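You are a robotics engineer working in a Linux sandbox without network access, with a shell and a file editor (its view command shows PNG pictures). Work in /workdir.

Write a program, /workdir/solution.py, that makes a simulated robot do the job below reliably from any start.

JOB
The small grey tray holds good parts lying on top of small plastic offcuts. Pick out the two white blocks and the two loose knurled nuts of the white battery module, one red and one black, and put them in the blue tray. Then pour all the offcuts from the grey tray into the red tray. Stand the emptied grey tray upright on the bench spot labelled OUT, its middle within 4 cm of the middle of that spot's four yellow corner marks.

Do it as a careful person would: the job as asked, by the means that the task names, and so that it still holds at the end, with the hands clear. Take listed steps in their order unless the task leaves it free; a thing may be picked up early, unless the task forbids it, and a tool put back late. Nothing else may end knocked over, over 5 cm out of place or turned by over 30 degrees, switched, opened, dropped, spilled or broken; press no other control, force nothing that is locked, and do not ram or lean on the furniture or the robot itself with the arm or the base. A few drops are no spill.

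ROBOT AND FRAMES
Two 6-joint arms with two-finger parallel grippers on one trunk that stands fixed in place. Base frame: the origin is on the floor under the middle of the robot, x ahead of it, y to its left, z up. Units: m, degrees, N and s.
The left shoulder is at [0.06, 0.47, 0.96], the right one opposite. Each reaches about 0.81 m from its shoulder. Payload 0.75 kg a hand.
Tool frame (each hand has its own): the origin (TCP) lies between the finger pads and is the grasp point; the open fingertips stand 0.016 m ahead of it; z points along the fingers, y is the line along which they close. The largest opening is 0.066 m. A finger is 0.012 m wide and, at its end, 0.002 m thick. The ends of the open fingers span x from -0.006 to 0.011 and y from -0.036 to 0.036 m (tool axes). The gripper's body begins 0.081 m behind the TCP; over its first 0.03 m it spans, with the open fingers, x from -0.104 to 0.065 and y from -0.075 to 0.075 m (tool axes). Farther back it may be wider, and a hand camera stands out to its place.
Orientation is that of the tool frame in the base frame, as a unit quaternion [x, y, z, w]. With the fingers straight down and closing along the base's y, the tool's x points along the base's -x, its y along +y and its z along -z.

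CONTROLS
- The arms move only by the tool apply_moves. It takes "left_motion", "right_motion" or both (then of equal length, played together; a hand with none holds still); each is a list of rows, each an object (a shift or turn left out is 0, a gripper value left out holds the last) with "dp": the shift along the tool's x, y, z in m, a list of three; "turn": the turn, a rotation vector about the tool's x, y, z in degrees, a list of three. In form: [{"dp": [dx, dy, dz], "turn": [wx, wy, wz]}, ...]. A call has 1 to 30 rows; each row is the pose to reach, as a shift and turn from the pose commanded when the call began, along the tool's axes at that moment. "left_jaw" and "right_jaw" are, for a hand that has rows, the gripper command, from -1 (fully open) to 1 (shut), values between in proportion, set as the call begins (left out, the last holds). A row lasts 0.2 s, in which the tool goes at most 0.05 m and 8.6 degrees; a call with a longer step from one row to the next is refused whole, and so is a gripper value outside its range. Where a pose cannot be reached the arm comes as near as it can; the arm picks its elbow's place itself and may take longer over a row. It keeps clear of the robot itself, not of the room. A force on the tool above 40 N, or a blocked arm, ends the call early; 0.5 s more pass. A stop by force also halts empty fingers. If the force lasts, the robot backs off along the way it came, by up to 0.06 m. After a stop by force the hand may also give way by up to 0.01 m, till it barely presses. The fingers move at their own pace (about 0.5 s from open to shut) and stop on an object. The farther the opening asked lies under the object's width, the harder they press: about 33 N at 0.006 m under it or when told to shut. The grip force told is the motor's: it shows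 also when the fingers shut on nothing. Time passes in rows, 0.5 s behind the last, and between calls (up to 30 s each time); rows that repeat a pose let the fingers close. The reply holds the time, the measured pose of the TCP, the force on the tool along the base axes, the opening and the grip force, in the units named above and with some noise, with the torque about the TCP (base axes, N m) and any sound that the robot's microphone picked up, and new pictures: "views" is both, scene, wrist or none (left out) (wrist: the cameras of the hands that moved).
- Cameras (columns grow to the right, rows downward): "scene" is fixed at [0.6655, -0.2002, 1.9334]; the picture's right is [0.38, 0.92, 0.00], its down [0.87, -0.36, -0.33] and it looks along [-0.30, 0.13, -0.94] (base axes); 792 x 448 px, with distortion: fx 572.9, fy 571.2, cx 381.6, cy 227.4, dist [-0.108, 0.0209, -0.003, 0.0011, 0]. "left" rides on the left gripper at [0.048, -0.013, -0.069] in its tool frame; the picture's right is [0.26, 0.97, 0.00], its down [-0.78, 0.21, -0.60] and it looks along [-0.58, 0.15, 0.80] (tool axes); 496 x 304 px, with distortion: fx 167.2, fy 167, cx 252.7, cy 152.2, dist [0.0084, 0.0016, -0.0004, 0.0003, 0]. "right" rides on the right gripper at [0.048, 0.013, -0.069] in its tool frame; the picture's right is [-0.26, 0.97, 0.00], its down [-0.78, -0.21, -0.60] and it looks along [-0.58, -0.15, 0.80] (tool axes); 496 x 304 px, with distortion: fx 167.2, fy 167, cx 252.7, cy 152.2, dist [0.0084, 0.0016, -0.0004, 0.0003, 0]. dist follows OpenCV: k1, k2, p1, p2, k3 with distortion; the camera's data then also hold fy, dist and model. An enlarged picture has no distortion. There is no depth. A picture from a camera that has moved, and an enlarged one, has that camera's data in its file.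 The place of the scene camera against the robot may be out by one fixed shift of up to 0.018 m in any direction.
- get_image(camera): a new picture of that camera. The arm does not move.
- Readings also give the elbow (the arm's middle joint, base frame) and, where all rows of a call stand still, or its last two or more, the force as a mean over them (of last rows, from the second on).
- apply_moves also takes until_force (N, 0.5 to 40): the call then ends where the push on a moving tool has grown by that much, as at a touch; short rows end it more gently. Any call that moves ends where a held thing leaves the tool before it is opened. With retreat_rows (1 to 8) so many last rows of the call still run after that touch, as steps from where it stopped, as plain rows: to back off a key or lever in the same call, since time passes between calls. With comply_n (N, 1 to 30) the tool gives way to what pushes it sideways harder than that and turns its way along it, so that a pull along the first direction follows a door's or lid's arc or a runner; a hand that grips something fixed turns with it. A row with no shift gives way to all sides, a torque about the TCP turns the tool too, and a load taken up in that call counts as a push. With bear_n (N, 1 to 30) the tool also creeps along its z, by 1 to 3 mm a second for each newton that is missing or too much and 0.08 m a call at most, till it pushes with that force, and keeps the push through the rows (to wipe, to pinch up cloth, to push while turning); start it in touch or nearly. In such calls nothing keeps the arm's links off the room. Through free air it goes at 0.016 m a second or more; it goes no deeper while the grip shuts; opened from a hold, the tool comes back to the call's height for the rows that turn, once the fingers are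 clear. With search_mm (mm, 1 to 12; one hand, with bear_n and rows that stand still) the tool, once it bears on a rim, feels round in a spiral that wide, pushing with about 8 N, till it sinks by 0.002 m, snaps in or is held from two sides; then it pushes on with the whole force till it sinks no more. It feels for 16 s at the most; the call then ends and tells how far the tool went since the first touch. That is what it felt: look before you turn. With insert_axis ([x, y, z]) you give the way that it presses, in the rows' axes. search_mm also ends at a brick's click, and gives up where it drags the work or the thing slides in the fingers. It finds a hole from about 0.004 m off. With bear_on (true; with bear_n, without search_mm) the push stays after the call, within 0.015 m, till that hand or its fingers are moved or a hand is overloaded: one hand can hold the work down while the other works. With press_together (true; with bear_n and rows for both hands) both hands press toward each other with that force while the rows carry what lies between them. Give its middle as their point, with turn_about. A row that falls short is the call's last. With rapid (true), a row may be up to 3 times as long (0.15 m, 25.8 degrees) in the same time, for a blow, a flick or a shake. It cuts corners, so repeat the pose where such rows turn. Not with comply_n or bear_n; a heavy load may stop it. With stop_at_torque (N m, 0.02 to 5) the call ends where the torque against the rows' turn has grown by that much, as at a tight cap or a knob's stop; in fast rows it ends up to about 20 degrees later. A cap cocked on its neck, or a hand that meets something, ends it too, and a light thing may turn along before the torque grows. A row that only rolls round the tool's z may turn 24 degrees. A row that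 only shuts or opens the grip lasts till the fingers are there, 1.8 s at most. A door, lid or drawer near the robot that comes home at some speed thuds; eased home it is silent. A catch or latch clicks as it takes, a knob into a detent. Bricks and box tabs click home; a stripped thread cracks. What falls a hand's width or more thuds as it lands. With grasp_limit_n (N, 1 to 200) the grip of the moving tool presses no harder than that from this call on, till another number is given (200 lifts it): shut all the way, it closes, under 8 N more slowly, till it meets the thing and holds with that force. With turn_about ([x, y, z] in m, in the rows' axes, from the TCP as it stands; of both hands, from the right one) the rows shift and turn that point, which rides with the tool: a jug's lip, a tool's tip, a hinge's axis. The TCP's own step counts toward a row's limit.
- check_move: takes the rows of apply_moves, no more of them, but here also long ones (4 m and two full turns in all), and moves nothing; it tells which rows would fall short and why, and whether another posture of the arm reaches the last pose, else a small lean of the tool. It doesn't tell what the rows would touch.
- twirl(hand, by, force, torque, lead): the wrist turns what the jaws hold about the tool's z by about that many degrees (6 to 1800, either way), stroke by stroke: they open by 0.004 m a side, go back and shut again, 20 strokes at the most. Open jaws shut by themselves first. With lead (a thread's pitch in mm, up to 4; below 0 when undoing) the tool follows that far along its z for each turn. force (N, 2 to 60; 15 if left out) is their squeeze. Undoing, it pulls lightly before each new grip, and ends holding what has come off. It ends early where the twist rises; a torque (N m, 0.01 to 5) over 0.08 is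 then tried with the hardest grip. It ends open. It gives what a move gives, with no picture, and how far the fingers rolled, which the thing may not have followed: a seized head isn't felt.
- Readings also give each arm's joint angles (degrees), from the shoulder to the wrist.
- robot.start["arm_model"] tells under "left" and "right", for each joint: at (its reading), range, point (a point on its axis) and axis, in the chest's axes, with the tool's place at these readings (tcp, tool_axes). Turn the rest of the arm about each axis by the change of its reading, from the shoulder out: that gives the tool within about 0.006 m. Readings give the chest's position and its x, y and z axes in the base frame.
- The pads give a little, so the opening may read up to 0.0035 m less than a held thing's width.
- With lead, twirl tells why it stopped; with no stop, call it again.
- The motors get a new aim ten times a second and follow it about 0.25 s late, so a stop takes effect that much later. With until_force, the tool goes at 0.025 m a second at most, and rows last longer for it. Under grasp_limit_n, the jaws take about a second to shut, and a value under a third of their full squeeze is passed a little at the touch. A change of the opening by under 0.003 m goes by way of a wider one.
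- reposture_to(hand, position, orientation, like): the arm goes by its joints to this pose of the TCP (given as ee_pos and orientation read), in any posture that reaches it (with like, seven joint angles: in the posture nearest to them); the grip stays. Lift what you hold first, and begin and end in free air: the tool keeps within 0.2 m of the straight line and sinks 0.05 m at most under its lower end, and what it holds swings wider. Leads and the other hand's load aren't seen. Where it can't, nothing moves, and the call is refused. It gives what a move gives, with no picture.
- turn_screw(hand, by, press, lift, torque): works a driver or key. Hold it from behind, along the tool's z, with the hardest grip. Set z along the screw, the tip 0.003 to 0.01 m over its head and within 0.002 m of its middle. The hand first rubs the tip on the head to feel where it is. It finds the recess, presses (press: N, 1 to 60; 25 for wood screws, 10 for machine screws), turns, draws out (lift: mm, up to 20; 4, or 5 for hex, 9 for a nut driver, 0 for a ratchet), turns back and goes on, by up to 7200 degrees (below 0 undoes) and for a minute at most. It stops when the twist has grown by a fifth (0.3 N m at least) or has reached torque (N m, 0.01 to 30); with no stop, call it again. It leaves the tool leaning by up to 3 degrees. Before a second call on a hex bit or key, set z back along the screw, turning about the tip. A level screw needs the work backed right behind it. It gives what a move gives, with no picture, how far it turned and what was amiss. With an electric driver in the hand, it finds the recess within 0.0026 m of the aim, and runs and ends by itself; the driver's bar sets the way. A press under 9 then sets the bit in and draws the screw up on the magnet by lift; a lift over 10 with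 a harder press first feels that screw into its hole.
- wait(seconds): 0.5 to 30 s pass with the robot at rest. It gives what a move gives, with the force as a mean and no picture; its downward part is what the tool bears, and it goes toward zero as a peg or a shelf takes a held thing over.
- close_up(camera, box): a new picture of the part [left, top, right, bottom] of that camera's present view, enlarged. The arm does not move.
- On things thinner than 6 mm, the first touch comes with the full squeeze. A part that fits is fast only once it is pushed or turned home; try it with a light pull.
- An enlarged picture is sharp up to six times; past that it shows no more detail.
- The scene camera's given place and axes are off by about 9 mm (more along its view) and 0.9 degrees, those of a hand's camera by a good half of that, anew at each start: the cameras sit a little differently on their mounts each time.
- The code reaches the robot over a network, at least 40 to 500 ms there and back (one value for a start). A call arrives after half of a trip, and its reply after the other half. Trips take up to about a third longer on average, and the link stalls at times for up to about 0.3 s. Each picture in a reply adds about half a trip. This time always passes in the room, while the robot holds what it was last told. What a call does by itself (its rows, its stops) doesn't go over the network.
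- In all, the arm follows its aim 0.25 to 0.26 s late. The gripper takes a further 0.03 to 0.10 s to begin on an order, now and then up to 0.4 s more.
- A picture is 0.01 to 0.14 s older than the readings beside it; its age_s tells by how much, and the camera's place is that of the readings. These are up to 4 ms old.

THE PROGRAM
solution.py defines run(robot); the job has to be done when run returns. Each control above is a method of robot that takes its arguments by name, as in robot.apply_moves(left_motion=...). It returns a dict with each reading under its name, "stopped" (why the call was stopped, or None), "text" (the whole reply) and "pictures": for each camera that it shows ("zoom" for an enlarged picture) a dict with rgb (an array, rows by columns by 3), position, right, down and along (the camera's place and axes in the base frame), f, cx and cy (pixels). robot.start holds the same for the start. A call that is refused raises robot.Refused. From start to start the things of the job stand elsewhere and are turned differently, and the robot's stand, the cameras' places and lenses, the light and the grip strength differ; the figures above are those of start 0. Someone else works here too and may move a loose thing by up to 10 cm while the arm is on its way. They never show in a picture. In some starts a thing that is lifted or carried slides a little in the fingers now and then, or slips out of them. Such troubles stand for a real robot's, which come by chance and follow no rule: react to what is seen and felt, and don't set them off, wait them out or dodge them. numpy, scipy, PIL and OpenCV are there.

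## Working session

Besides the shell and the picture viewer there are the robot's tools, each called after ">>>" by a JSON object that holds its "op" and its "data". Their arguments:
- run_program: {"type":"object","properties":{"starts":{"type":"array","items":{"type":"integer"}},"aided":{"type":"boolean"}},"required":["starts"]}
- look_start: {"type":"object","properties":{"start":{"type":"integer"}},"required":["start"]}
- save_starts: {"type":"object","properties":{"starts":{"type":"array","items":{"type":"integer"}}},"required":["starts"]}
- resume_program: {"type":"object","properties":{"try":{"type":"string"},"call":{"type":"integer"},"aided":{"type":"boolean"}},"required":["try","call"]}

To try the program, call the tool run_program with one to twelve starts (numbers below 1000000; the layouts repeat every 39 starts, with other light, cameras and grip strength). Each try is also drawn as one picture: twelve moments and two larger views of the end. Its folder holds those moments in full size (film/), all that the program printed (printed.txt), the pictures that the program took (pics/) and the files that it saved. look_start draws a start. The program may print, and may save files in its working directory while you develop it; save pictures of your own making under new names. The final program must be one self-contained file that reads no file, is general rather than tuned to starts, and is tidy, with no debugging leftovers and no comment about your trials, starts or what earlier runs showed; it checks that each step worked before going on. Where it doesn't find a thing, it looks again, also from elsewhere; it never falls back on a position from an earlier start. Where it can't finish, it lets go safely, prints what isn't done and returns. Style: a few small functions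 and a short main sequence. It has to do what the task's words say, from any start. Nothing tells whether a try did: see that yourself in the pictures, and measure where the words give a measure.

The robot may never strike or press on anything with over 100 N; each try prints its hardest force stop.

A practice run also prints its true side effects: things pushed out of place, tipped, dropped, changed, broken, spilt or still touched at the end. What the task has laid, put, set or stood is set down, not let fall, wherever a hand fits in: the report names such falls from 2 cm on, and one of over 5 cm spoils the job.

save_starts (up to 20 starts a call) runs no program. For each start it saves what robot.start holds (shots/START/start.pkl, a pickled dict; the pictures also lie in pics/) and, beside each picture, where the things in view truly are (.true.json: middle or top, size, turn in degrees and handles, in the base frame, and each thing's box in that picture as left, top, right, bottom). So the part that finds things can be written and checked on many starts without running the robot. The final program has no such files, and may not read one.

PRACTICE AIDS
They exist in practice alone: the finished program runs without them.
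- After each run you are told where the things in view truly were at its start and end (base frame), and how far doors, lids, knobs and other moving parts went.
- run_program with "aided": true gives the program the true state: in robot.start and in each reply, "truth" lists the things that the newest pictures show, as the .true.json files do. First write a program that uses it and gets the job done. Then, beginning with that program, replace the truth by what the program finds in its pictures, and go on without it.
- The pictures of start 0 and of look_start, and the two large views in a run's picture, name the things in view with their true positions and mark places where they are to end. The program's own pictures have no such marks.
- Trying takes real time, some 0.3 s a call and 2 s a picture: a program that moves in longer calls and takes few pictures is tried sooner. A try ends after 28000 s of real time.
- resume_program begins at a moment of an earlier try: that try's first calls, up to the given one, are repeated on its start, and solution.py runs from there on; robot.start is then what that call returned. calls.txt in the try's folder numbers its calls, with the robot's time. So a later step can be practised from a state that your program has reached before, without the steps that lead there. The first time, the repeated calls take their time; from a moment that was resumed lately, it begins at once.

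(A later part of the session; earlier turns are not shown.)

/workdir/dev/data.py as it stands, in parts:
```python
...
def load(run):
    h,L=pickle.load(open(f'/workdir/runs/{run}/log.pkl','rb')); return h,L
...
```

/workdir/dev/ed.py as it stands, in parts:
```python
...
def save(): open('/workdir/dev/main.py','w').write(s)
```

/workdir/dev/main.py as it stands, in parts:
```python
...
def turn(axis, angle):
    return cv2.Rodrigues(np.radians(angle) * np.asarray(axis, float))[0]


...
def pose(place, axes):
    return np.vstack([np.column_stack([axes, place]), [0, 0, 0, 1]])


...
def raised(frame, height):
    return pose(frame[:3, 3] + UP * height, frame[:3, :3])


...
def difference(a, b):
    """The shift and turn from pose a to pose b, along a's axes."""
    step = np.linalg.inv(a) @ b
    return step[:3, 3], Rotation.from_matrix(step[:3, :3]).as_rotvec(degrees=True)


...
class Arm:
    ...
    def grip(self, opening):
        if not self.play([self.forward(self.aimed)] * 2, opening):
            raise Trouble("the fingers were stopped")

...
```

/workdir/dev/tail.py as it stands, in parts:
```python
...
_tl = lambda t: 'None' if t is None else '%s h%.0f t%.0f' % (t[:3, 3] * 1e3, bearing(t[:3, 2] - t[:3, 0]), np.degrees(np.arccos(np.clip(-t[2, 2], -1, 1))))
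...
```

>>> {"op": "run_program", "data": {"starts": [112,113,114,115,116,117,118,119,120,121,122,123]}}

```text
start 112: the program ran to its end; ended at 168 s after 115 calls; force stops 0; side effects: none; picture: runs/024_start112/film.png
truly, at the start (base frame, m): spacer block middle [0.42, 0.066, 0.9], turned 90.0 degrees; busbar tray top [0.439, -0.128, 0.884], turned -112.0 degrees; spacer block middle [0.42, 0.135, 0.898], turned 89.0 degrees; knurled terminal nut middle [0.436, 0.098, 0.894], turned 89.0 degrees; knurled terminal nut middle [0.404, 0.099, 0.894], turned 92.0 degrees; scrap tray middle [0.42, 0.1, 0.9], turned 90.0 degrees; reject tray middle [0.398, 0.447, 0.9], turned 118.0 degrees; plastic offcut middle [0.435, 0.075, 0.887], turned 90.0 degrees; plastic offcut middle [0.435, 0.12, 0.887], turned 110.0 degrees; plastic offcut middle [0.405, 0.075, 0.887], turned 130.0 degrees; plastic offcut middle [0.405, 0.12, 0.887], turned 150.0 degrees; outfeed spot top [0.64, 0.13, 0.88], turned 90.0 degrees; knurled terminal nut middle [0.604, 0.4, 0.946], turned -87.0 degrees; sponge middle [0.6, -0.375, 0.896]; battery module middle [0.6, 0.47, 0.913], turned -87.0 degrees
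truly, at the end (base frame, m): spacer block middle [0.478, -0.064, 0.894], turned 131.0 degrees; busbar tray top [0.439, -0.128, 0.884], turned -112.0 degrees; spacer block middle [0.44, -0.091, 0.893], turned 131.0 degrees; knurled terminal nut middle [0.406, -0.119, 0.891], turned 40.0 degrees; knurled terminal nut middle [0.435, -0.047, 0.891], turned 46.0 degrees; scrap tray middle [0.648, 0.132, 0.9], turned 92.0 degrees; reject tray middle [0.398, 0.447, 0.9], turned 118.0 degrees; plastic offcut middle [0.384, 0.365, 0.887], turned -101.0 degrees; plastic offcut middle [0.451, 0.335, 0.887], turned -39.0 degrees; plastic offcut middle [0.363, 0.371, 0.887], turned -76.0 degrees; plastic offcut middle [0.41, 0.36, 0.887], turned 24.0 degrees; outfeed spot top [0.64, 0.13, 0.88], turned 90.0 degrees; knurled terminal nut middle [0.596, 0.54, 0.946], turned -87.0 degrees
truly, parts that move: test button slides from 0 (shut) to 3 (open) mm: -0 at the start, -0 to -0 on the way, -0 at the end; probe switch turns from 0 (shut) to 90 (open) degrees: 0 at the start, 0 to 0 on the way, 0 at the end; test range dial turns from 0 (shut) to 90 (open) degrees: 0 at the start, 0 to 0 on the way, 0 at the end; emergency stop button slides from 0 (shut) to 8 (open) mm: 0 at the start, 0 to 0 on the way, 0 at the end
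calls 115 clock 168.4

start 113: the program ran to its end; ended at 167 s after 115 calls; force stops 0; side effects: none; picture: runs/024_start113/film.png
truly, at the start (base frame, m): spacer block middle [0.37, 0.116, 0.9], turned 90.0 degrees; busbar tray top [0.332, -0.123, 0.884], turned 104.0 degrees; spacer block middle [0.37, 0.185, 0.898], turned 89.0 degrees; knurled terminal nut middle [0.386, 0.148, 0.894], turned 89.0 degrees; knurled terminal nut middle [0.354, 0.149, 0.894], turned 92.0 degrees; scrap tray middle [0.37, 0.15, 0.9], turned 90.0 degrees; reject tray middle [0.4, 0.468, 0.9], turned -93.0 degrees; plastic offcut middle [0.385, 0.125, 0.887], turned 90.0 degrees; plastic offcut middle [0.385, 0.17, 0.887], turned 110.0 degrees; plastic offcut middle [0.355, 0.125, 0.887], turned 130.0 degrees; plastic offcut middle [0.355, 0.17, 0.887], turned 150.0 degrees; outfeed spot top [0.59, 0.18, 0.88], turned 90.0 degrees; sponge middle [0.55, -0.325, 0.896]; knurled terminal nut middle [0.554, 0.45, 0.946], turned -87.0 degrees; battery module middle [0.55, 0.52, 0.913], turned -87.0 degrees; busbar tray middle [0.332, -0.123, 0.89], turned 104.0 degrees
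truly, at the end (base frame, m): spacer block middle [0.353, -0.081, 0.894], turned 118.0 degrees; busbar tray top [0.332, -0.125, 0.884], turned 104.0 degrees; spacer block middle [0.297, -0.09, 0.893], turned 113.0 degrees; knurled terminal nut middle [0.323, -0.038, 0.891], turned 37.0 degrees; knurled terminal nut middle [0.267, -0.057, 0.891], turned 21.0 degrees; scrap tray middle [0.594, 0.183, 0.9], turned -9.0 degrees; reject tray middle [0.4, 0.468, 0.9], turned -93.0 degrees; plastic offcut middle [0.408, 0.525, 0.887], turned -67.0 degrees; plastic offcut middle [0.414, 0.497, 0.887], turned 161.0 degrees; plastic offcut middle [0.394, 0.482, 0.887], turned 22.0 degrees; plastic offcut middle [0.383, 0.508, 0.887], turned 118.0 degrees; outfeed spot top [0.59, 0.18, 0.88], turned 90.0 degrees; knurled terminal nut middle [0.546, 0.59, 0.946], turned -87.0 degrees; battery module middle [0.55, 0.52, 0.913], turned -87.0 degrees; knurled terminal nut middle [0.554, 0.45, 0.946], turned -87.0 degrees
truly, parts that move: test button slides from 0 (shut) to 3 (open) mm: -0 at the start, -0 to -0 on the way, -0 at the end; probe switch turns from 0 (shut) to 90 (open) degrees: 0 at the start, 0 to 0 on the way, 0 at the end; test range dial turns from 0 (shut) to 90 (open) degrees: 0 at the start, 0 to 0 on the way, 0 at the end; tester power switch turns from 0 (shut) to 90 (open) degrees: 90 at the start, 90 to 90 on the way, 90 at the end; emergency stop button slides from 0 (shut) to 8 (open) mm: 0 at the start, 0 to 0 on the way, 0 at the end
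calls 115 clock 167.2

start 114: the program ran to its end; ended at 183 s after 117 calls; force stops 0; side effects: none; picture: runs/024_start114/film.png
truly, at the start (base frame, m): spacer block middle [0.47, 0.116, 0.9], turned 90.0 degrees; busbar tray top [0.448, -0.132, 0.884], turned -106.0 degrees; spacer block middle [0.47, 0.185, 0.898], turned 89.0 degrees; knurled terminal nut middle [0.486, 0.148, 0.894], turned 89.0 degrees; knurled terminal nut middle [0.454, 0.149, 0.894], turned 92.0 degrees; scrap tray middle [0.47, 0.15, 0.9], turned 90.0 degrees; reject tray middle [0.462, 0.417, 0.9], turned -67.0 degrees; plastic offcut middle [0.485, 0.125, 0.887], turned 90.0 degrees; plastic offcut middle [0.485, 0.17, 0.887], turned 110.0 degrees; plastic offcut middle [0.455, 0.125, 0.887], turned 130.0 degrees; plastic offcut middle [0.455, 0.17, 0.887], turned 150.0 degrees; outfeed spot top [0.69, 0.18, 0.88], turned 90.0 degrees
truly, at the end (base frame, m): spacer block middle [0.505, -0.084, 0.894], turned 126.0 degrees; busbar tray top [0.448, -0.132, 0.884], turned -107.0 degrees; spacer block middle [0.467, -0.097, 0.893], turned 127.0 degrees; knurled terminal nut middle [0.424, -0.089, 0.891], turned 43.0 degrees; knurled terminal nut middle [0.437, -0.052, 0.891], turned 38.0 degrees; scrap tray middle [0.683, 0.183, 0.9], turned 80.0 degrees; reject tray middle [0.462, 0.417, 0.9], turned -68.0 degrees; plastic offcut middle [0.428, 0.486, 0.887], turned -82.0 degrees; plastic offcut middle [0.448, 0.455, 0.887], turned 69.0 degrees; plastic offcut middle [0.393, 0.497, 0.887], turned -39.0 degrees; plastic offcut middle [0.406, 0.427, 0.887], turned 92.0 degrees; outfeed spot top [0.69, 0.18, 0.88], turned 90.0 degrees; knurled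 terminal nut middle [0.646, 0.59, 0.946], turned -87.0 degrees
truly, parts that move: test button slides from 0 (shut) to 3 (open) mm: -0 at the start, -0 to -0 on the way, -0 at the end; probe switch turns from 0 (shut) to 90 (open) degrees: 0 at the start, 0 to 0 on the way, 0 at the end; test range dial turns from 0 (shut) to 90 (open) degrees: 0 at the start, 0 to 0 on the way, 0 at the end; right clamp arm turns from 0 (shut) to 85 (open) degrees: 0 at the start, 0 to 0 on the way, 0 at the end; emergency stop button slides from 0 (shut) to 8 (open) mm: 0 at the start, 0 to 0 on the way, 0 at the end
calls 117 clock 182.8

start 115: the program ran to its end; ended at 195 s after 120 calls; force stops 0; side effects: none; picture: runs/024_start115/film.png
truly, at the start (base frame, m): spacer block middle [0.37, -0.284, 0.9], turned 90.0 degrees; busbar tray top [0.366, -0.463, 0.884], turned -51.0 degrees; spacer block middle [0.37, -0.215, 0.898], turned 89.0 degrees; knurled terminal nut middle [0.386, -0.252, 0.894], turned 89.0 degrees; knurled terminal nut middle [0.354, -0.251, 0.894], turned 92.0 degrees; scrap tray middle [0.37, -0.25, 0.9], turned 90.0 degrees; reject tray middle [0.365, 0.059, 0.9], turned -86.0 degrees; plastic offcut middle [0.385, -0.275, 0.887], turned 90.0 degrees; plastic offcut middle [0.385, -0.23, 0.887], turned 110.0 degrees; plastic offcut middle [0.355, -0.275, 0.887], turned 130.0 degrees; plastic offcut middle [0.355, -0.23, 0.887], turned 150.0 degrees; outfeed spot top [0.59, -0.22, 0.88], turned 90.0 degrees; busbar tray middle [0.366, -0.463, 0.89], turned -51.0 degrees; marker pen middle [0.499, 0.6, 0.889], turned 92.0 degrees; index card middle [0.56, 0.59, 0.881], turned -88.0 degrees; battery module middle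 [0.544, -0.534, 0.913], turned 90.0 degrees
truly, at the end (base frame, m): spacer block middle [0.385, -0.427, 0.894], turned 7.0 degrees; busbar tray top [0.366, -0.463, 0.884], turned -51.0 degrees; spacer block middle [0.36, -0.386, 0.893], turned 15.0 degrees; knurled terminal nut middle [0.342, -0.442, 0.891], turned 96.0 degrees; knurled terminal nut middle [0.319, -0.401, 0.891], turned 103.0 degrees; scrap tray middle [0.594, -0.219, 0.9], turned 89.0 degrees; reject tray middle [0.365, 0.059, 0.9], turned -86.0 degrees; plastic offcut middle [0.374, 0.067, 0.895], turned 121.0 degrees; plastic offcut middle [0.303, 0.148, 0.887], turned 107.0 degrees; plastic offcut middle [0.305, 0.1, 0.887], turned -100.0 degrees; plastic offcut middle [0.376, 0.094, 0.887], turned -6.0 degrees; outfeed spot top [0.59, -0.22, 0.88], turned 90.0 degrees; busbar tray middle [0.366, -0.463, 0.89], turned -51.0 degrees; marker pen middle [0.499, 0.6, 0.889], turned 92.0 degrees; battery module middle [0.544, -0.534, 0.913], turned 90.0 degrees; sponge middle [0.55, -0.725, 0.896]
truly, parts that move: test button slides from 0 (shut) to 3 (open) mm: -0 at the start, -0 to -0 on the way, -0 at the end; emergency stop button slides from 0 (shut) to 8 (open) mm: 0 at the start, 0 to 0 on the way, 0 at the end; probe switch turns from 0 (shut) to 90 (open) degrees: 0 at the start, 0 to 0 on the way, 0 at the end; right clamp arm turns from 0 (shut) to 85 (open) degrees: 0 at the start, 0 to 0 on the way, 0 at the end
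Setback: a part that was set down in the blue tray is not seen from this side
calls 120 clock 194.6

start 116: the program ran to its end; ended at 178 s after 119 calls; force stops 0; side effects: none; picture: runs/024_start116/film.png
truly, at the start (base frame, m): spacer block middle [0.37, -0.084, 0.9], turned 90.0 degrees; busbar tray top [0.356, -0.221, 0.884], turned -169.0 degrees; spacer block middle [0.37, -0.015, 0.898], turned 89.0 degrees; knurled terminal nut middle [0.386, -0.052, 0.894], turned 89.0 degrees; knurled terminal nut middle [0.354, -0.051, 0.894], turned 92.0 degrees; scrap tray middle [0.37, -0.05, 0.9], turned 90.0 degrees; reject tray middle [0.338, 0.144, 0.9], turned 175.0 degrees; plastic offcut middle [0.385, -0.075, 0.887], turned 90.0 degrees; plastic offcut middle [0.385, -0.03, 0.887], turned 110.0 degrees; plastic offcut middle [0.355, -0.075, 0.887], turned 130.0 degrees; plastic offcut middle [0.355, -0.03, 0.887], turned 150.0 degrees; outfeed spot top [0.59, -0.02, 0.88], turned 90.0 degrees; busbar tray middle [0.356, -0.221, 0.89], turned -169.0 degrees; knurled terminal nut middle [0.546, 0.39, 0.946], turned -87.0 degrees; battery module middle [0.55, 0.32, 0.913], turned -87.0 degrees; knurled terminal nut middle [0.554, 0.25, 0.946], turned -87.0 degrees
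truly, at the end (base frame, m): spacer block middle [0.412, -0.172, 0.894], turned 46.0 degrees; busbar tray top [0.356, -0.221, 0.884], turned -169.0 degrees; spacer block middle [0.391, -0.21, 0.893], turned 43.0 degrees; knurled terminal nut middle [0.353, -0.182, 0.891], turned 138.0 degrees; knurled terminal nut middle [0.307, -0.197, 0.891], turned 146.0 degrees; scrap tray middle [0.599, -0.004, 0.9], turned 82.0 degrees; reject tray middle [0.338, 0.144, 0.9], turned 175.0 degrees; plastic offcut middle [0.408, 0.091, 0.891], turned -139.0 degrees; plastic offcut middle [0.374, 0.129, 0.887], turned 33.0 degrees; plastic offcut middle [0.376, 0.079, 0.887], turned -175.0 degrees; plastic offcut middle [0.417, 0.122, 0.887], turned 83.0 degrees; outfeed spot top [0.59, -0.02, 0.88], turned 90.0 degrees; sponge middle [0.55, -0.525, 0.896]; marker pen middle [0.499, 0.8, 0.889], turned 92.0 degrees; knurled terminal nut middle [0.546, 0.39, 0.946], turned -87.0 degrees
truly, parts that move: test button slides from 0 (shut) to 3 (open) mm: -0 at the start, -0 to -0 on the way, -0 at the end; probe switch turns from 0 (shut) to 90 (open) degrees: 0 at the start, 0 to 0 on the way, 0 at the end; right clamp arm turns from 0 (shut) to 85 (open) degrees: 0 at the start, 0 to 0 on the way, 0 at the end
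calls 119 clock 178.1

start 117: the program ran to its end; ended at 170 s after 114 calls; force stops 0; side effects: none; picture: runs/024_start117/film.png
truly, at the start (base frame, m): spacer block middle [0.47, 0.116, 0.9], turned 90.0 degrees; busbar tray top [0.444, -0.067, 0.884], turned 48.0 degrees; spacer block middle [0.47, 0.185, 0.898], turned 89.0 degrees; knurled terminal nut middle [0.486, 0.148, 0.894], turned 89.0 degrees; knurled terminal nut middle [0.454, 0.149, 0.894], turned 92.0 degrees; scrap tray middle [0.47, 0.15, 0.9], turned 90.0 degrees; reject tray middle [0.446, 0.347, 0.9], turned -175.0 degrees; plastic offcut middle [0.485, 0.125, 0.887], turned 90.0 degrees; plastic offcut middle [0.485, 0.17, 0.887], turned 110.0 degrees; plastic offcut middle [0.455, 0.125, 0.887], turned 130.0 degrees; plastic offcut middle [0.455, 0.17, 0.887], turned 150.0 degrees; outfeed spot top [0.69, 0.18, 0.88], turned 90.0 degrees; knurled terminal nut middle [0.654, 0.45, 0.946], turned -87.0 degrees
truly, at the end (base frame, m): spacer block middle [0.494, -0.02, 0.894], turned 130.0 degrees; busbar tray top [0.444, -0.067, 0.884], turned 48.0 degrees; spacer block middle [0.448, -0.037, 0.893], turned 127.0 degrees; knurled terminal nut middle [0.407, -0.057, 0.891], turned 37.0 degrees; knurled terminal nut middle [0.462, 0.018, 0.891], turned 47.0 degrees; scrap tray middle [0.682, 0.178, 0.9], turned 82.0 degrees; reject tray middle [0.446, 0.347, 0.9], turned -175.0 degrees; plastic offcut middle [0.463, 0.309, 0.887], turned 153.0 degrees; plastic offcut middle [0.545, 0.343, 0.887], turned 156.0 degrees; plastic offcut middle [0.468, 0.385, 0.887], turned -153.0 degrees; plastic offcut middle [0.397, 0.316, 0.887], turned -82.0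 degrees; outfeed spot top [0.69, 0.18, 0.88], turned 90.0 degrees; knurled terminal nut middle [0.646, 0.59, 0.946], turned -87.0 degrees
truly, parts that move: test button slides from 0 (shut) to 3 (open) mm: -0 at the start, -0 to -0 on the way, -0 at the end; probe switch turns from 0 (shut) to 90 (open) degrees: 0 at the start, 0 to 0 on the way, 0 at the end; right clamp arm turns from 0 (shut) to 85 (open) degrees: 0 at the start, 0 to 0 on the way, 0 at the end
calls 114 clock 169.5

start 118: the program ran to its end; ended at 182 s after 124 calls; force stops 0; side effects: none; picture: runs/024_start118/film.png
truly, at the start (base frame, m): spacer block middle [0.42, 0.066, 0.9], turned 90.0 degrees; busbar tray top [0.439, -0.156, 0.884], turned 168.0 degrees; spacer block middle [0.42, 0.135, 0.898], turned 89.0 degrees; knurled terminal nut middle [0.436, 0.098, 0.894], turned 89.0 degrees; knurled terminal nut middle [0.404, 0.099, 0.894], turned 92.0 degrees; scrap tray middle [0.42, 0.1, 0.9], turned 90.0 degrees; reject tray middle [0.423, 0.409, 0.9], turned 91.0 degrees; plastic offcut middle [0.435, 0.075, 0.887], turned 90.0 degrees; plastic offcut middle [0.435, 0.12, 0.887], turned 110.0 degrees; plastic offcut middle [0.405, 0.075, 0.887], turned 130.0 degrees; plastic offcut middle [0.405, 0.12, 0.887], turned 150.0 degrees; outfeed spot top [0.64, 0.13, 0.88], turned 90.0 degrees; sponge middle [0.6, -0.375, 0.896]; knurled terminal nut middle [0.604, 0.4, 0.946], turned -87.0 degrees; busbar tray middle [0.439, -0.156, 0.89], turned 168.0 degrees
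truly, at the end (base frame, m): spacer block middle [0.439, -0.107, 0.894], turned 124.0 degrees; busbar tray top [0.439, -0.156, 0.884], turned 168.0 degrees; spacer block middle [0.366, -0.149, 0.893], turned 115.0 degrees; knurled terminal nut middle [0.469, -0.143, 0.891], turned 43.0 degrees; knurled terminal nut middle [0.378, -0.107, 0.891], turned 45.0 degrees; scrap tray middle [0.653, 0.131, 0.9], turned 91.0 degrees; reject tray middle [0.423, 0.409, 0.9], turned 91.0 degrees; plastic offcut middle [0.396, 0.34, 0.891], turned -27.0 degrees; plastic offcut middle [0.381, 0.298, 0.891], turned -106.0 degrees; plastic offcut middle [0.362, 0.42, 0.887], turned -13.0 degrees; outfeed spot top [0.64, 0.13, 0.88], turned 90.0 degrees; knurled terminal nut middle [0.596, 0.54, 0.946], turned -87.0 degrees; battery module middle [0.6, 0.47, 0.913], turned -87.0 degrees
truly, parts that move: test button slides from 0 (shut) to 3 (open) mm: -0 at the start, -0 to -0 on the way, -0 at the end; probe switch turns from 0 (shut) to 90 (open) degrees: 0 at the start, 0 to 0 on the way, 0 at the end; emergency stop button slides from 0 (shut) to 8 (open) mm: 0 at the start, 0 to 0 on the way, 0 at the end; test range dial turns from 0 (shut) to 90 (open) degrees: 0 at the start, 0 to 0 on the way, 0 at the end
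calls 124 clock 181.5

start 119: the program ran to its end; ended at 217 s after 121 calls; force stops 0; side effects: none; picture: runs/024_start119/film.png
truly, at the start (base frame, m): spacer block middle [0.42, 0.066, 0.9], turned 90.0 degrees; busbar tray top [0.426, -0.153, 0.884], turned -45.0 degrees; spacer block middle [0.42, 0.135, 0.898], turned 89.0 degrees; knurled terminal nut middle [0.436, 0.098, 0.894], turned 89.0 degrees; knurled terminal nut middle [0.404, 0.099, 0.894], turned 92.0 degrees; scrap tray middle [0.42, 0.1, 0.9], turned 90.0 degrees; reject tray middle [0.419, 0.333, 0.9], turned 82.0 degrees; plastic offcut middle [0.435, 0.075, 0.887], turned 90.0 degrees; plastic offcut middle [0.435, 0.12, 0.887], turned 110.0 degrees; plastic offcut middle [0.405, 0.075, 0.887], turned 130.0 degrees; plastic offcut middle [0.405, 0.12, 0.887], turned 150.0 degrees; outfeed spot top [0.64, 0.13, 0.88], turned 90.0 degrees; sponge middle [0.6, -0.375, 0.896]; busbar tray middle [0.426, -0.153, 0.89], turned -45.0 degrees; knurled terminal nut middle [0.604, 0.4, 0.946], turned -87.0 degrees
truly, at the end (base frame, m): spacer block middle [0.439, -0.113, 0.894], turned 121.0 degrees; busbar tray top [0.427, -0.154, 0.884], turned -45.0 degrees; spacer block middle [0.392, -0.119, 0.893], turned 118.0 degrees; knurled terminal nut middle [0.348, -0.128, 0.891], turned 34.0 degrees; knurled terminal nut middle [0.401, -0.066, 0.891], turned 43.0 degrees; scrap tray middle [0.645, 0.127, 0.9], turned 80.0 degrees; reject tray middle [0.419, 0.333, 0.9], turned 82.0 degrees; plastic offcut middle [0.413, 0.384, 0.887], turned 28.0 degrees; plastic offcut middle [0.478, 0.377, 0.887], turned 64.0 degrees; plastic offcut middle [0.429,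 0.4, 0.89], turned -149.0 degrees; plastic offcut middle [0.416, 0.365, 0.887], turned -156.0 degrees; outfeed spot top [0.64, 0.13, 0.88], turned 90.0 degrees; battery module middle [0.6, 0.47, 0.913], turned -87.0 degrees
truly, parts that move: test button slides from 0 (shut) to 3 (open) mm: -0 at the start, -0 to -0 on the way, -0 at the end; probe switch turns from 0 (shut) to 90 (open) degrees: 0 at the start, 0 to 0 on the way, 0 at the end; emergency stop button slides from 0 (shut) to 8 (open) mm: 0 at the start, 0 to 0 on the way, 0 at the end; tester power switch turns from 0 (shut) to 90 (open) degrees: 90 at the start, 90 to 90 on the way, 90 at the end; right clamp arm turns from 0 (shut) to 85 (open) degrees: 0 at the start, 0 to 0 on the way, 0 at the end
calls 121 clock 217.1

start 120: the program ran to its end; ended at 171 s after 114 calls; force stops 0; side effects: none; picture: runs/024_start120/film.png
truly, at the start (base frame, m): spacer block middle [0.42, -0.134, 0.9], turned 90.0 degrees; busbar tray top [0.413, -0.44, 0.884], turned 91.0 degrees; spacer block middle [0.42, -0.065, 0.898], turned 89.0 degrees; knurled terminal nut middle [0.436, -0.102, 0.894], turned 89.0 degrees; knurled terminal nut middle [0.404, -0.101, 0.894], turned 92.0 degrees; scrap tray middle [0.42, -0.1, 0.9], turned 90.0 degrees; reject tray middle [0.421, 0.259, 0.9], turned -88.0 degrees; plastic offcut middle [0.435, -0.125, 0.887], turned 90.0 degrees; plastic offcut middle [0.435, -0.08, 0.887], turned 110.0 degrees; plastic offcut middle [0.405, -0.125, 0.887], turned 130.0 degrees; plastic offcut middle [0.405, -0.08, 0.887], turned 150.0 degrees; outfeed spot top [0.64, -0.07, 0.88], turned 90.0 degrees; knurled terminal nut middle [0.596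, 0.34, 0.946], turned -87.0 degrees; busbar tray middle [0.413, -0.44, 0.89], turned 91.0 degrees; battery module middle [0.6, 0.27, 0.913], turned -87.0 degrees
truly, at the end (base frame, m): spacer block middle [0.447, -0.366, 0.894], turned 16.0 degrees; busbar tray top [0.413, -0.44, 0.884], turned 91.0 degrees; spacer block middle [0.444, -0.415, 0.893], turned 7.0 degrees; knurled terminal nut middle [0.394, -0.359, 0.891], turned 104.0 degrees; knurled terminal nut middle [0.384, -0.402, 0.891], turned 95.0 degrees; scrap tray middle [0.636, -0.078, 0.9], turned 110.0 degrees; reject tray middle [0.421, 0.259, 0.9], turned -88.0 degrees; plastic offcut middle [0.439, 0.18, 0.887], turned 127.0 degrees; plastic offcut middle [0.426, 0.157, 0.891], turned 126.0 degrees; plastic offcut middle [0.374, 0.2, 0.887], turned -116.0 degrees; plastic offcut middle [0.403, 0.177, 0.887], turned 131.0 degrees; outfeed spot top [0.64, -0.07, 0.88], turned 90.0 degrees; busbar tray middle [0.413, -0.44, 0.89], turned 91.0 degrees; marker pen middle [0.549, 0.75, 0.889], turned 92.0 degrees; sponge middle [0.6, -0.575, 0.896]
truly, parts that move: test button slides from 0 (shut) to 3 (open) mm: -0 at the start, -0 to -0 on the way, -0 at the end; test range dial turns from 0 (shut) to 90 (open) degrees: 0 at the start, 0 to 0 on the way, 0 at the end; probe switch turns from 0 (shut) to 90 (open) degrees: 0 at the start, 0 to 0 on the way, 0 at the end; right clamp arm turns from 0 (shut) to 85 (open) degrees: 0 at the start, 0 to 0 on the way, 0 at the end
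calls 114 clock 171.2

start 121: the program ran to its end; ended at 172 s after 116 calls; force stops 0; side effects: none; picture: runs/024_start121/film.png
truly, at the start (base frame, m): spacer block middle [0.47, 0.116, 0.9], turned 90.0 degrees; busbar tray top [0.507, -0.096, 0.884], turned 47.0 degrees; spacer block middle [0.47, 0.185, 0.898], turned 89.0 degrees; knurled terminal nut middle [0.486, 0.148, 0.894], turned 89.0 degrees; knurled terminal nut middle [0.454, 0.149, 0.894], turned 92.0 degrees; scrap tray middle [0.47, 0.15, 0.9], turned 90.0 degrees; reject tray middle [0.424, 0.398, 0.9], turned -73.0 degrees; plastic offcut middle [0.485, 0.125, 0.887], turned 90.0 degrees; plastic offcut middle [0.485, 0.17, 0.887], turned 110.0 degrees; plastic offcut middle [0.455, 0.17, 0.887], turned 150.0 degrees; outfeed spot top [0.69, 0.18, 0.88], turned 90.0 degrees
truly, at the end (base frame, m): spacer block middle [0.55, -0.032, 0.894], turned 134.0 degrees; busbar tray top [0.507, -0.096, 0.884], turned 47.0 degrees; spacer block middle [0.441, -0.104, 0.893], turned 122.0 degrees; knurled terminal nut middle [0.501, -0.057, 0.891], turned 43.0 degrees; knurled terminal nut middle [0.512, -0.018, 0.891], turned 54.0 degrees; scrap tray middle [0.702, 0.182, 0.9], turned 81.0 degrees; reject tray middle [0.424, 0.398, 0.9], turned -73.0 degrees; plastic offcut middle [0.41, 0.457, 0.891], turned -3.0 degrees; plastic offcut middle [0.409, 0.441, 0.891], turned 125.0 degrees; plastic offcut middle [0.347, 0.437, 0.887], turned -92.0 degrees; plastic offcut middle [0.436, 0.378, 0.887], turned -77.0 degrees; outfeed spot top [0.69, 0.18, 0.88], turned 90.0 degrees; knurled terminal nut middle [0.646, 0.59, 0.946], turned -87.0 degrees
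truly, parts that move: test button slides from 0 (shut) to 3 (open) mm: -0 at the start, -0 to -0 on the way, -0 at the end; probe switch turns from 0 (shut) to 90 (open) degrees: 0 at the start, 0 to 0 on the way, 0 at the end; emergency stop button slides from 0 (shut) to 8 (open) mm: 0 at the start, 0 to 0 on the way, 0 at the end; test range dial turns from 0 (shut) to 90 (open) degrees: 0 at the start, 0 to 0 on the way, 0 at the end; right clamp arm turns from 0 (shut) to 85 (open) degrees: 0 at the start, 0 to 0 on the way, 0 at the end
calls 116 clock 172.2

start 122: the program ran to its end; ended at 175 s after 115 calls; force stops 0; side effects: none; picture: runs/024_start122/film.png
truly, at the start (base frame, m): spacer block middle [0.47, 0.116, 0.9], turned 90.0 degrees; busbar tray top [0.456, -0.131, 0.884], turned -142.0 degrees; spacer block middle [0.47, 0.185, 0.898], turned 89.0 degrees; knurled terminal nut middle [0.486, 0.148, 0.894], turned 89.0 degrees; knurled terminal nut middle [0.454, 0.149, 0.894], turned 92.0 degrees; scrap tray middle [0.47, 0.15, 0.9], turned 90.0 degrees; reject tray middle [0.436, 0.412, 0.9], turned 114.0 degrees; plastic offcut middle [0.485, 0.125, 0.887], turned 90.0 degrees; plastic offcut middle [0.485, 0.17, 0.887], turned 110.0 degrees; plastic offcut middle [0.455, 0.125, 0.887], turned 130.0 degrees; plastic offcut middle [0.455, 0.17, 0.887], turned 150.0 degrees; outfeed spot top [0.69, 0.18, 0.88], turned 90.0 degrees
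truly, at the end (base frame, m): spacer block middle [0.496, -0.072, 0.894], turned 129.0 degrees; busbar tray top [0.456, -0.131, 0.884], turned -142.0 degrees; spacer block middle [0.474, -0.115, 0.893], turned 126.0 degrees; knurled terminal nut middle [0.425, -0.11, 0.891], turned 38.0 degrees; knurled terminal nut middle [0.45, -0.078, 0.891], turned 48.0 degrees; scrap tray middle [0.683, 0.18, 0.9], turned 91.0 degrees; reject tray middle [0.436, 0.412, 0.9], turned 114.0 degrees; plastic offcut middle [0.486, 0.316, 0.887], turned 4.0 degrees; plastic offcut middle [0.413, 0.38, 0.887], turned 126.0 degrees; plastic offcut middle [0.44, 0.39, 0.887], turned -148.0 degrees; plastic offcut middle [0.388, 0.354, 0.895], turned -155.0 degrees; outfeed spot top [0.69, 0.18, 0.88], turned 90.0 degrees
truly, parts that move: test button slides from 0 (shut) to 3 (open) mm: -0 at the start, -0 to -0 on the way, -0 at the end; probe switch turns from 0 (shut) to 90 (open) degrees: 0 at the start, 0 to 0 on the way, 0 at the end; test range dial turns from 0 (shut) to 90 (open) degrees: 0 at the start, 0 to 0 on the way, 0 at the end; emergency stop button slides from 0 (shut) to 8 (open) mm: 0 at the start, 0 to 0 on the way, 0 at the end
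calls 115 clock 175.2

start 123: the program ran to its end; ended at 168 s after 115 calls; force stops 0; side effects: none; picture: runs/024_start123/film.png
truly, at the start (base frame, m): spacer block middle [0.42, 0.066, 0.9], turned 90.0 degrees; busbar tray top [0.354, -0.155, 0.884], turned 89.0 degrees; spacer block middle [0.42, 0.135, 0.898], turned 89.0 degrees; knurled terminal nut middle [0.436, 0.098, 0.894], turned 89.0 degrees; knurled terminal nut middle [0.404, 0.099, 0.894], turned 92.0 degrees; scrap tray middle [0.42, 0.1, 0.9], turned 90.0 degrees; reject tray middle [0.428, 0.339, 0.9], turned 82.0 degrees; plastic offcut middle [0.435, 0.075, 0.887], turned 90.0 degrees; plastic offcut middle [0.435, 0.12, 0.887], turned 110.0 degrees; plastic offcut middle [0.405, 0.075, 0.887], turned 130.0 degrees; plastic offcut middle [0.405, 0.12, 0.887], turned 150.0 degrees; outfeed spot top [0.64, 0.13, 0.88], turned 90.0 degrees; sponge middle [0.6, -0.375, 0.896]; busbar tray middle [0.354, -0.155, 0.89], turned 89.0 degrees; knurled terminal nut middle [0.604, 0.4, 0.946], turned -87.0 degrees
truly, at the end (base frame, m): spacer block middle [0.391, -0.099, 0.894], turned 123.0 degrees; busbar tray top [0.354, -0.155, 0.884], turned 89.0 degrees; spacer block middle [0.36, -0.131, 0.893], turned 115.0 degrees; knurled terminal nut middle [0.317, -0.104, 0.891], turned 29.0 degrees; knurled terminal nut middle [0.348, -0.074, 0.891], turned 39.0 degrees; scrap tray middle [0.628, 0.124, 0.9], turned 80.0 degrees; reject tray middle [0.428, 0.339, 0.9], turned 82.0 degrees; plastic offcut middle [0.411, 0.262, 0.887], turned -138.0 degrees; plastic offcut middle [0.351, 0.32, 0.891], turned -104.0 degrees; plastic offcut middle [0.384, 0.29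, 0.891], turned 118.0 degrees; plastic offcut middle [0.395, 0.226, 0.887], turned -55.0 degrees; outfeed spot top [0.64, 0.13, 0.88], turned 90.0 degrees; knurled terminal nut middle [0.596, 0.54, 0.946], turned -87.0 degrees
truly, parts that move: test button slides from 0 (shut) to 3 (open) mm: -0 at the start, -0 to -0 on the way, -0 at the end; probe switch turns from 0 (shut) to 90 (open) degrees: 0 at the start, 0 to 0 on the way, 0 at the end; emergency stop button slides from 0 (shut) to 8 (open) mm: 0 at the start, 0 to 0 on the way, 0 at the end; right clamp arm turns from 0 (shut) to 85 (open) degrees: 0 at the start, 0 to 0 on the way, 0 at the end; test range dial turns from 0 (shut) to 90 (open) degrees: 0 at the start, 0 to 0 on the way, 0 at the end
calls 115 clock 167.8
```

View /workdir/runs/024_start118/film.png

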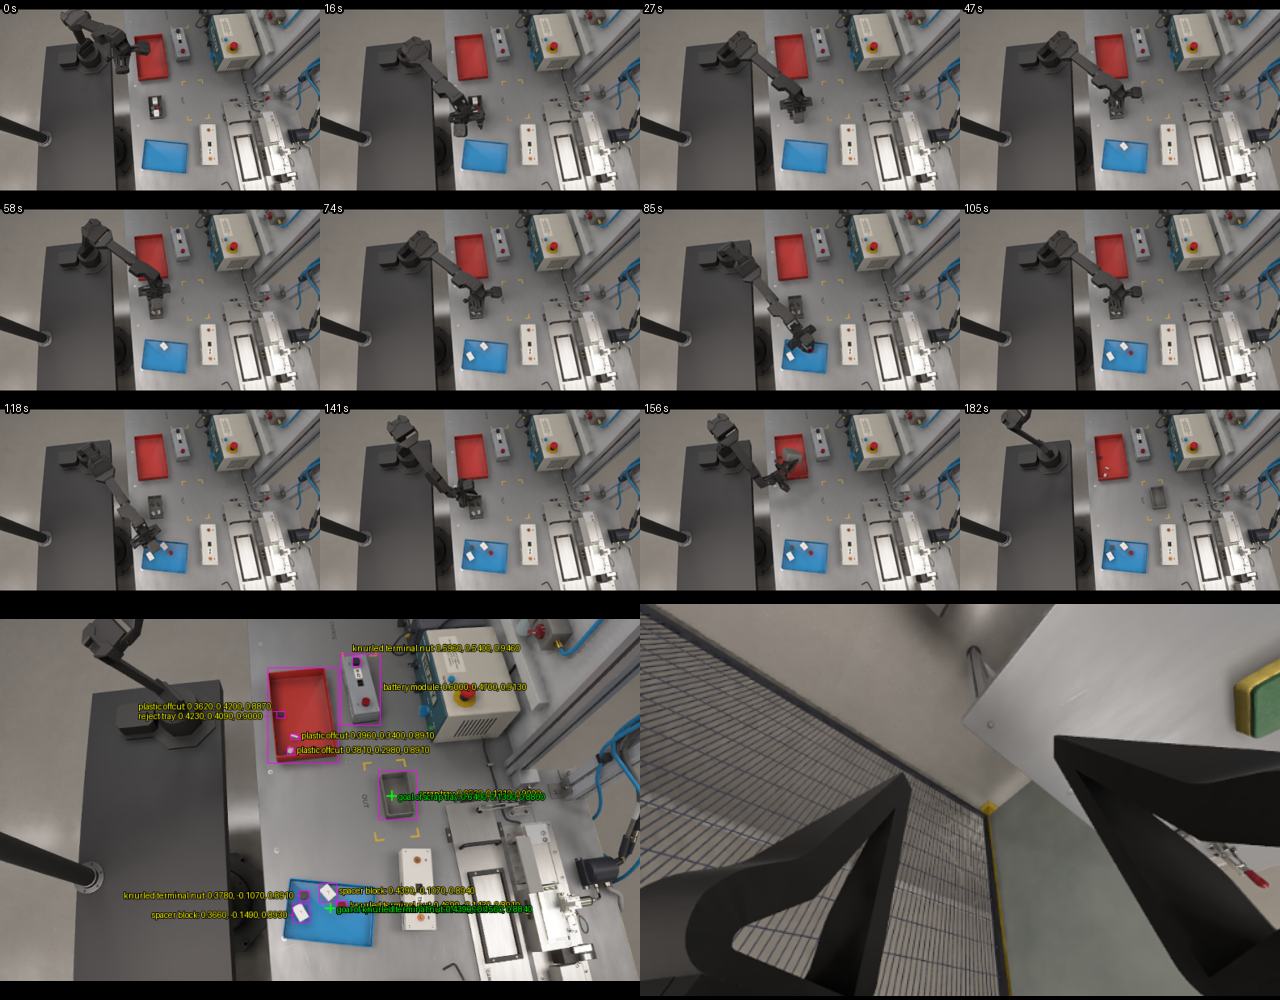

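```bash
cd /workdir; ls runs/024_start118/film runs/024_start118 | head -40; grep -n "plan_\|TROUBLE\|grip\|fit_tray.*None\|look_for\|find_parts" runs/024_start118/log.txt | cut -c1-120
```

```text
runs/024_start118:
calls.txt
film
film.png
log.pkl
log.txt
pics
printed.txt
solution.py

runs/024_start118/film:
00_0s.png
01_16s.png
02_27s.png
03_47s.png
04_58s.png
05_74s.png
06_85s.png
07_105s.png
08_118s.png
09_141s.png
10_156s.png
11_182s.png
16:#16 22s find_parts block[412.3  62.5]-90 block[412.2 130.3]-90 
17:#16 22s find_parts red nut[429.3  94.5]0 
18:#16 22s find_parts black nut[397.2  95.6]0 
19:#16 22s plan_grasp [412.3  61.3 912.9] h-90 t10 o34 
22:#19 27s find_parts block[413.7  56.8]-90 
25:#22 31s grip 0.0 -> 24.9 [414.1  55.4 913.5] h-90 t10 
27:#23 32s plan_drop [ 434.7 -118.2  917.4] h-58 t40 
32:#28 38s grip 35.9 -> 36.0 [ 437.9 -115.7  919.3] h-58 t40 
38:#32 41s find_parts block[ 428.3 -112.9]-58 
42:#36 47s find_parts block[410.1 129.3]-90 
43:#36 47s find_parts red nut[427.2  93. ]-45 
44:#36 47s find_parts black nut[395.   93.3]0 
45:#36 47s plan_grasp [410.1 128.1 912.9] h-90 t10 o31 
48:#39 53s find_parts block[410.3 123.8]0 
51:#42 57s grip 0.0 -> 24.9 [410.  122.1 911.3] h-91 t10 
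53:#43 58s plan_drop [ 355.1 -157.3  915.7] h-65 t40 
58:#48 65s grip 35.9 -> 36.0 [ 359.6 -155.5  912.9] h-65 t40 
64:#52 68s find_parts block[ 351.9 -151.9]-67 block[ 425.3 -114.1]-58 
68:#56 74s find_parts red nut[424.5  92.1]-18 
69:#56 74s find_parts black nut[391.9  92.9]0 
70:#56 74s plan_grasp [425.7  92.  907.9] h-1 t10 o37 
73:#58 77s find_parts red nut[426.1  93.2]0 
76:#61 81s grip 0.0 -> 24.4 [428.8  92.8 909.5] h-1 t10 
78:#62 82s plan_drop [ 455.4 -135.6  912. ] h-57 t50 
80:#64 85s fit_tray None off [ 0.  -0.2 -0.5 -2.   2.4 -0.1] 
83:#66 88s plan_drop [ 454.3 -135.4  912. ] h-57 t50 
85:#68 92s fit_tray None off [ 0.  -0.  -0.5 -2.   2.5 -0.1] 
88:#71 95s grip 35.4 -> 35.4 [ 453.2 -136.1  909.3] h-57 t50 
94:#75 99s find_parts block[ 351.2 -152.4]-67 block[ 424.5 -114.8]-59 
95:#75 99s find_parts red nut[ 455.9 -156.2]0 
99:#79 105s find_parts black nut[392.3  92.1]0 
100:#79 105s plan_grasp [395.6  92.1 907.5] h-1 t0 o37 
103:#81 108s find_parts black nut[393.8  91.6]0 
106:#84 112s grip 0.0 -> 22.0 [397.3  90.3 908.7] h-2 t0 
108:#85 113s plan_drop [ 358.5 -101.6  912. ] h-62 t25 
113:#90 120s grip 33.0 -> 33.1 [362.5 -99.9 910.6] h-62 t25 
119:#94 123s find_parts block[ 349.8 -153. ]-67 block[ 423.3 -115.5]-58 
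120:#94 123s find_parts red nut[ 454.2 -156.7]0 
121:#94 123s find_parts black nut[ 363.  -117.9]-90 
127:#100 133s plan_pinch [414.3 151.8 916. ] h-1 t50 cpu 2.7
132:#105 143s grip 0.0 -> 2.0 [419.5 153.4 915.4] h-1 t50 
134:#107 147s look_for False red[418.2 392.4]89 
141:#116 170s grip 13.0 -> 13.0 [649.1 180.9 915.2] h-0 t50 
```

```bash
cd /workdir; python - <<'EOF'
from PIL import Image
im=Image.open('runs/024_start118/film/11_182s.png'); print(im.size)
w,h=im.size; im.crop((int(w*.39),int(h*.1),int(w*.69),int(h*.6))).resize((int(w*.3*4),int(h*.5*4)),Image.LANCZOS).save('dev/a.png')
EOF
```

```text
(640, 400)
```

View /workdir/dev/a.png

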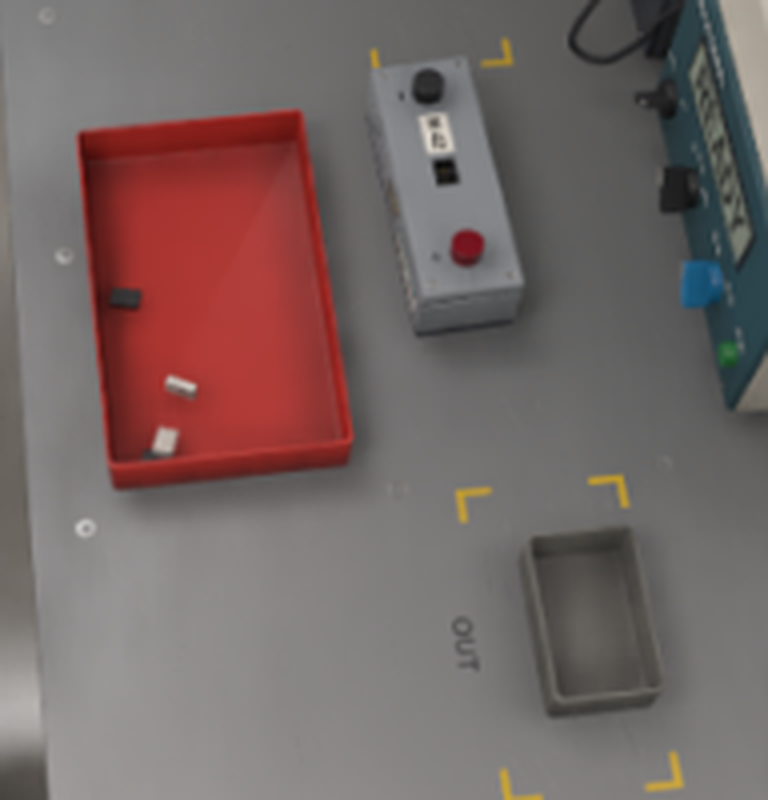

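```bash
cd /workdir; cat dev/x1.py; for r in 012_start38 013_start38 014_start38 019_start38 015_start50 019_start50 016_start53; do echo == $r; cat runs/$r/printed.txt | cut -c1-150; grep -n -B3 "slipped" runs/$r/log.txt | cut -c1-140 | head -12; done
```

```text
def _truth(r):
    t=r.get_image(camera='scene')['truth']
    return t
def _run(robot):
    bench, arms = Bench(robot), [Arm(robot, side) for side in ("left", "right")]
    survey(bench, arms); arm = arms[int(bench.trays["grey"].place[1] < 0)]; get_ready(bench, arm)
    def show():
        ps=parts_in(bench, arm, 'grey'); g=bench.trays['grey']; print(_bx(g),[(p.kind,(p.place-g.place)[:2]*1e3) for p in ps]); return ps
    ps=show()
    for k in range(4):
        p=ps[[0,2,3,1][k]%len(ps)]; print('draw',p.kind)
        try: draw_out(bench, arm, p)
        except Trouble as e: print(e); let_go(bench,arm)
        ps=show()
== 012_start38
Not done: the grey tray is not where it was seen
calls 13 clock 18.7
== 013_start38
calls 94 clock 173.2
== 014_start38
Setback: a move was stopped: stopped in row 1 (right hand): the held thing left the tool; the commanded pose is now the measured one
Not done: the grey tray is not seen empty on the spot
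calls 229 clock 457.9
== 019_start38
Setback: the block has slipped out
calls 135 clock 245.2
49-#39 71s move [368.8 -22.3 919.5] h90 t0 err [-0.2  0.5 -1.4] [-0.2  0.5 -0.5] F[16 22  2] w33.8 
50-#40 72s move [368.8 -22.3 912.5] h90 t0 err [-1.  -0.3 -3.6] [-0.1  0.3  0.1] F[18 26  0] w33.8 
51-#41 74s grip 0.0 -> 25.2 [367.5 -22.1 909.3] h90 t0 
52:#42 play TROUBLE the block has slipped out
53:#42 move TROUBLE the block has slipped out
== 015_start50
Setback: a move was stopped: stopped in row 11 (left hand): the held thing left the tool; the commanded pose is now the measured one
Not done: the grey tray is not seen empty on the spot
calls 254 clock 531.1
== 019_start50
calls 119 clock 217.4
== 016_start53
Setback: a move was stopped: stopped in row 4 (left hand): the force on the tool passed its limit at 40 N (the readings are from after the stop); the 
Setback: the black nut has slipped out
Setback: the black nut is not where it was seen
Setback: the black nut is not where it was seen
Setback: no black nut is found where the fingers can take it
Setback: the black nut is not where it was seen
Setback: the fingers have not closed on the black nut
Setback: no black nut is found where the fingers can take it
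Setback: the black nut is not where it was seen
Not done: not all good parts are seen in the blue tray
calls 198 clock 350.7
104-#81 134s move [410.6  95.3 914.5] h-2 t0 err [-0.7 -0.6  2.8] [ 0.  -0.2 -0.2] F[ 4 -3  7] w37.1 
105-#82 136s move [410.6  95.3 907.5] h-2 t0 err [-0.5 -1.1 -0.4] [0.3 0.1 0.3] F[ 7 -8 13] w36.8 
106-#83 137s grip 0.0 -> 24.0 [410.3  94.1 907.1] h-3 t0 
107:#84 play TROUBLE the black nut has slipped out
108:#84 move TROUBLE the black nut has slipped out
```

```bash
cd /workdir; cat > dev/x3.py <<'EOF'

_tv0 = travel
_state = {}
def travel(bench, arm, tool, opening=None):
    if 'mode' not in _state: _state['mode'] = MODES[round(float(bench.robot.start['pictures']['scene']['rgb'].sum())) % len(MODES)]
    mode = _state['mode']
    if arm.held and arm.held.kind == 'grey' and 'done' not in _state and bench.poured == (mode[0] == 'after'):
        _state['done'] = True
        shift, twist = difference(arm.tool, tool)
        _tv0(bench, arm, arm.tool @ pose(shift * mode[1], turn(twist, mode[1])) if mode[1] > 0.1 else raised(arm.tool, 0.03))
        print('drop tray', mode, _tl(arm.tool))
        arm.grip(0.02); arm.grip(0)
    return _tv0(bench, arm, tool, opening)
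EOF
(cat dev/main.py dev/tail.py; echo "MODES=[('before',0),('before',0.3),('after',0.75),('after',1)]"; cat dev/x3.py) > solution.py; python - <<'EOF'
import pickle
for i in range(39,60): print(i, round(float(pickle.load(open(f'/workdir/shots/{i}/start.pkl','rb'))['pictures']['scene']['rgb'].sum()))%4, end='; ')
EOF
```

```text
39 0; 40 1; 41 0; 42 3; 43 2; 44 2; 45 1; 46 2; 47 2; 48 0; 49 2; 50 3; 51 3; 52 0; 53 3; 54 3; 55 0; 56 2; 57 3; 58 3; 59 3; 
```

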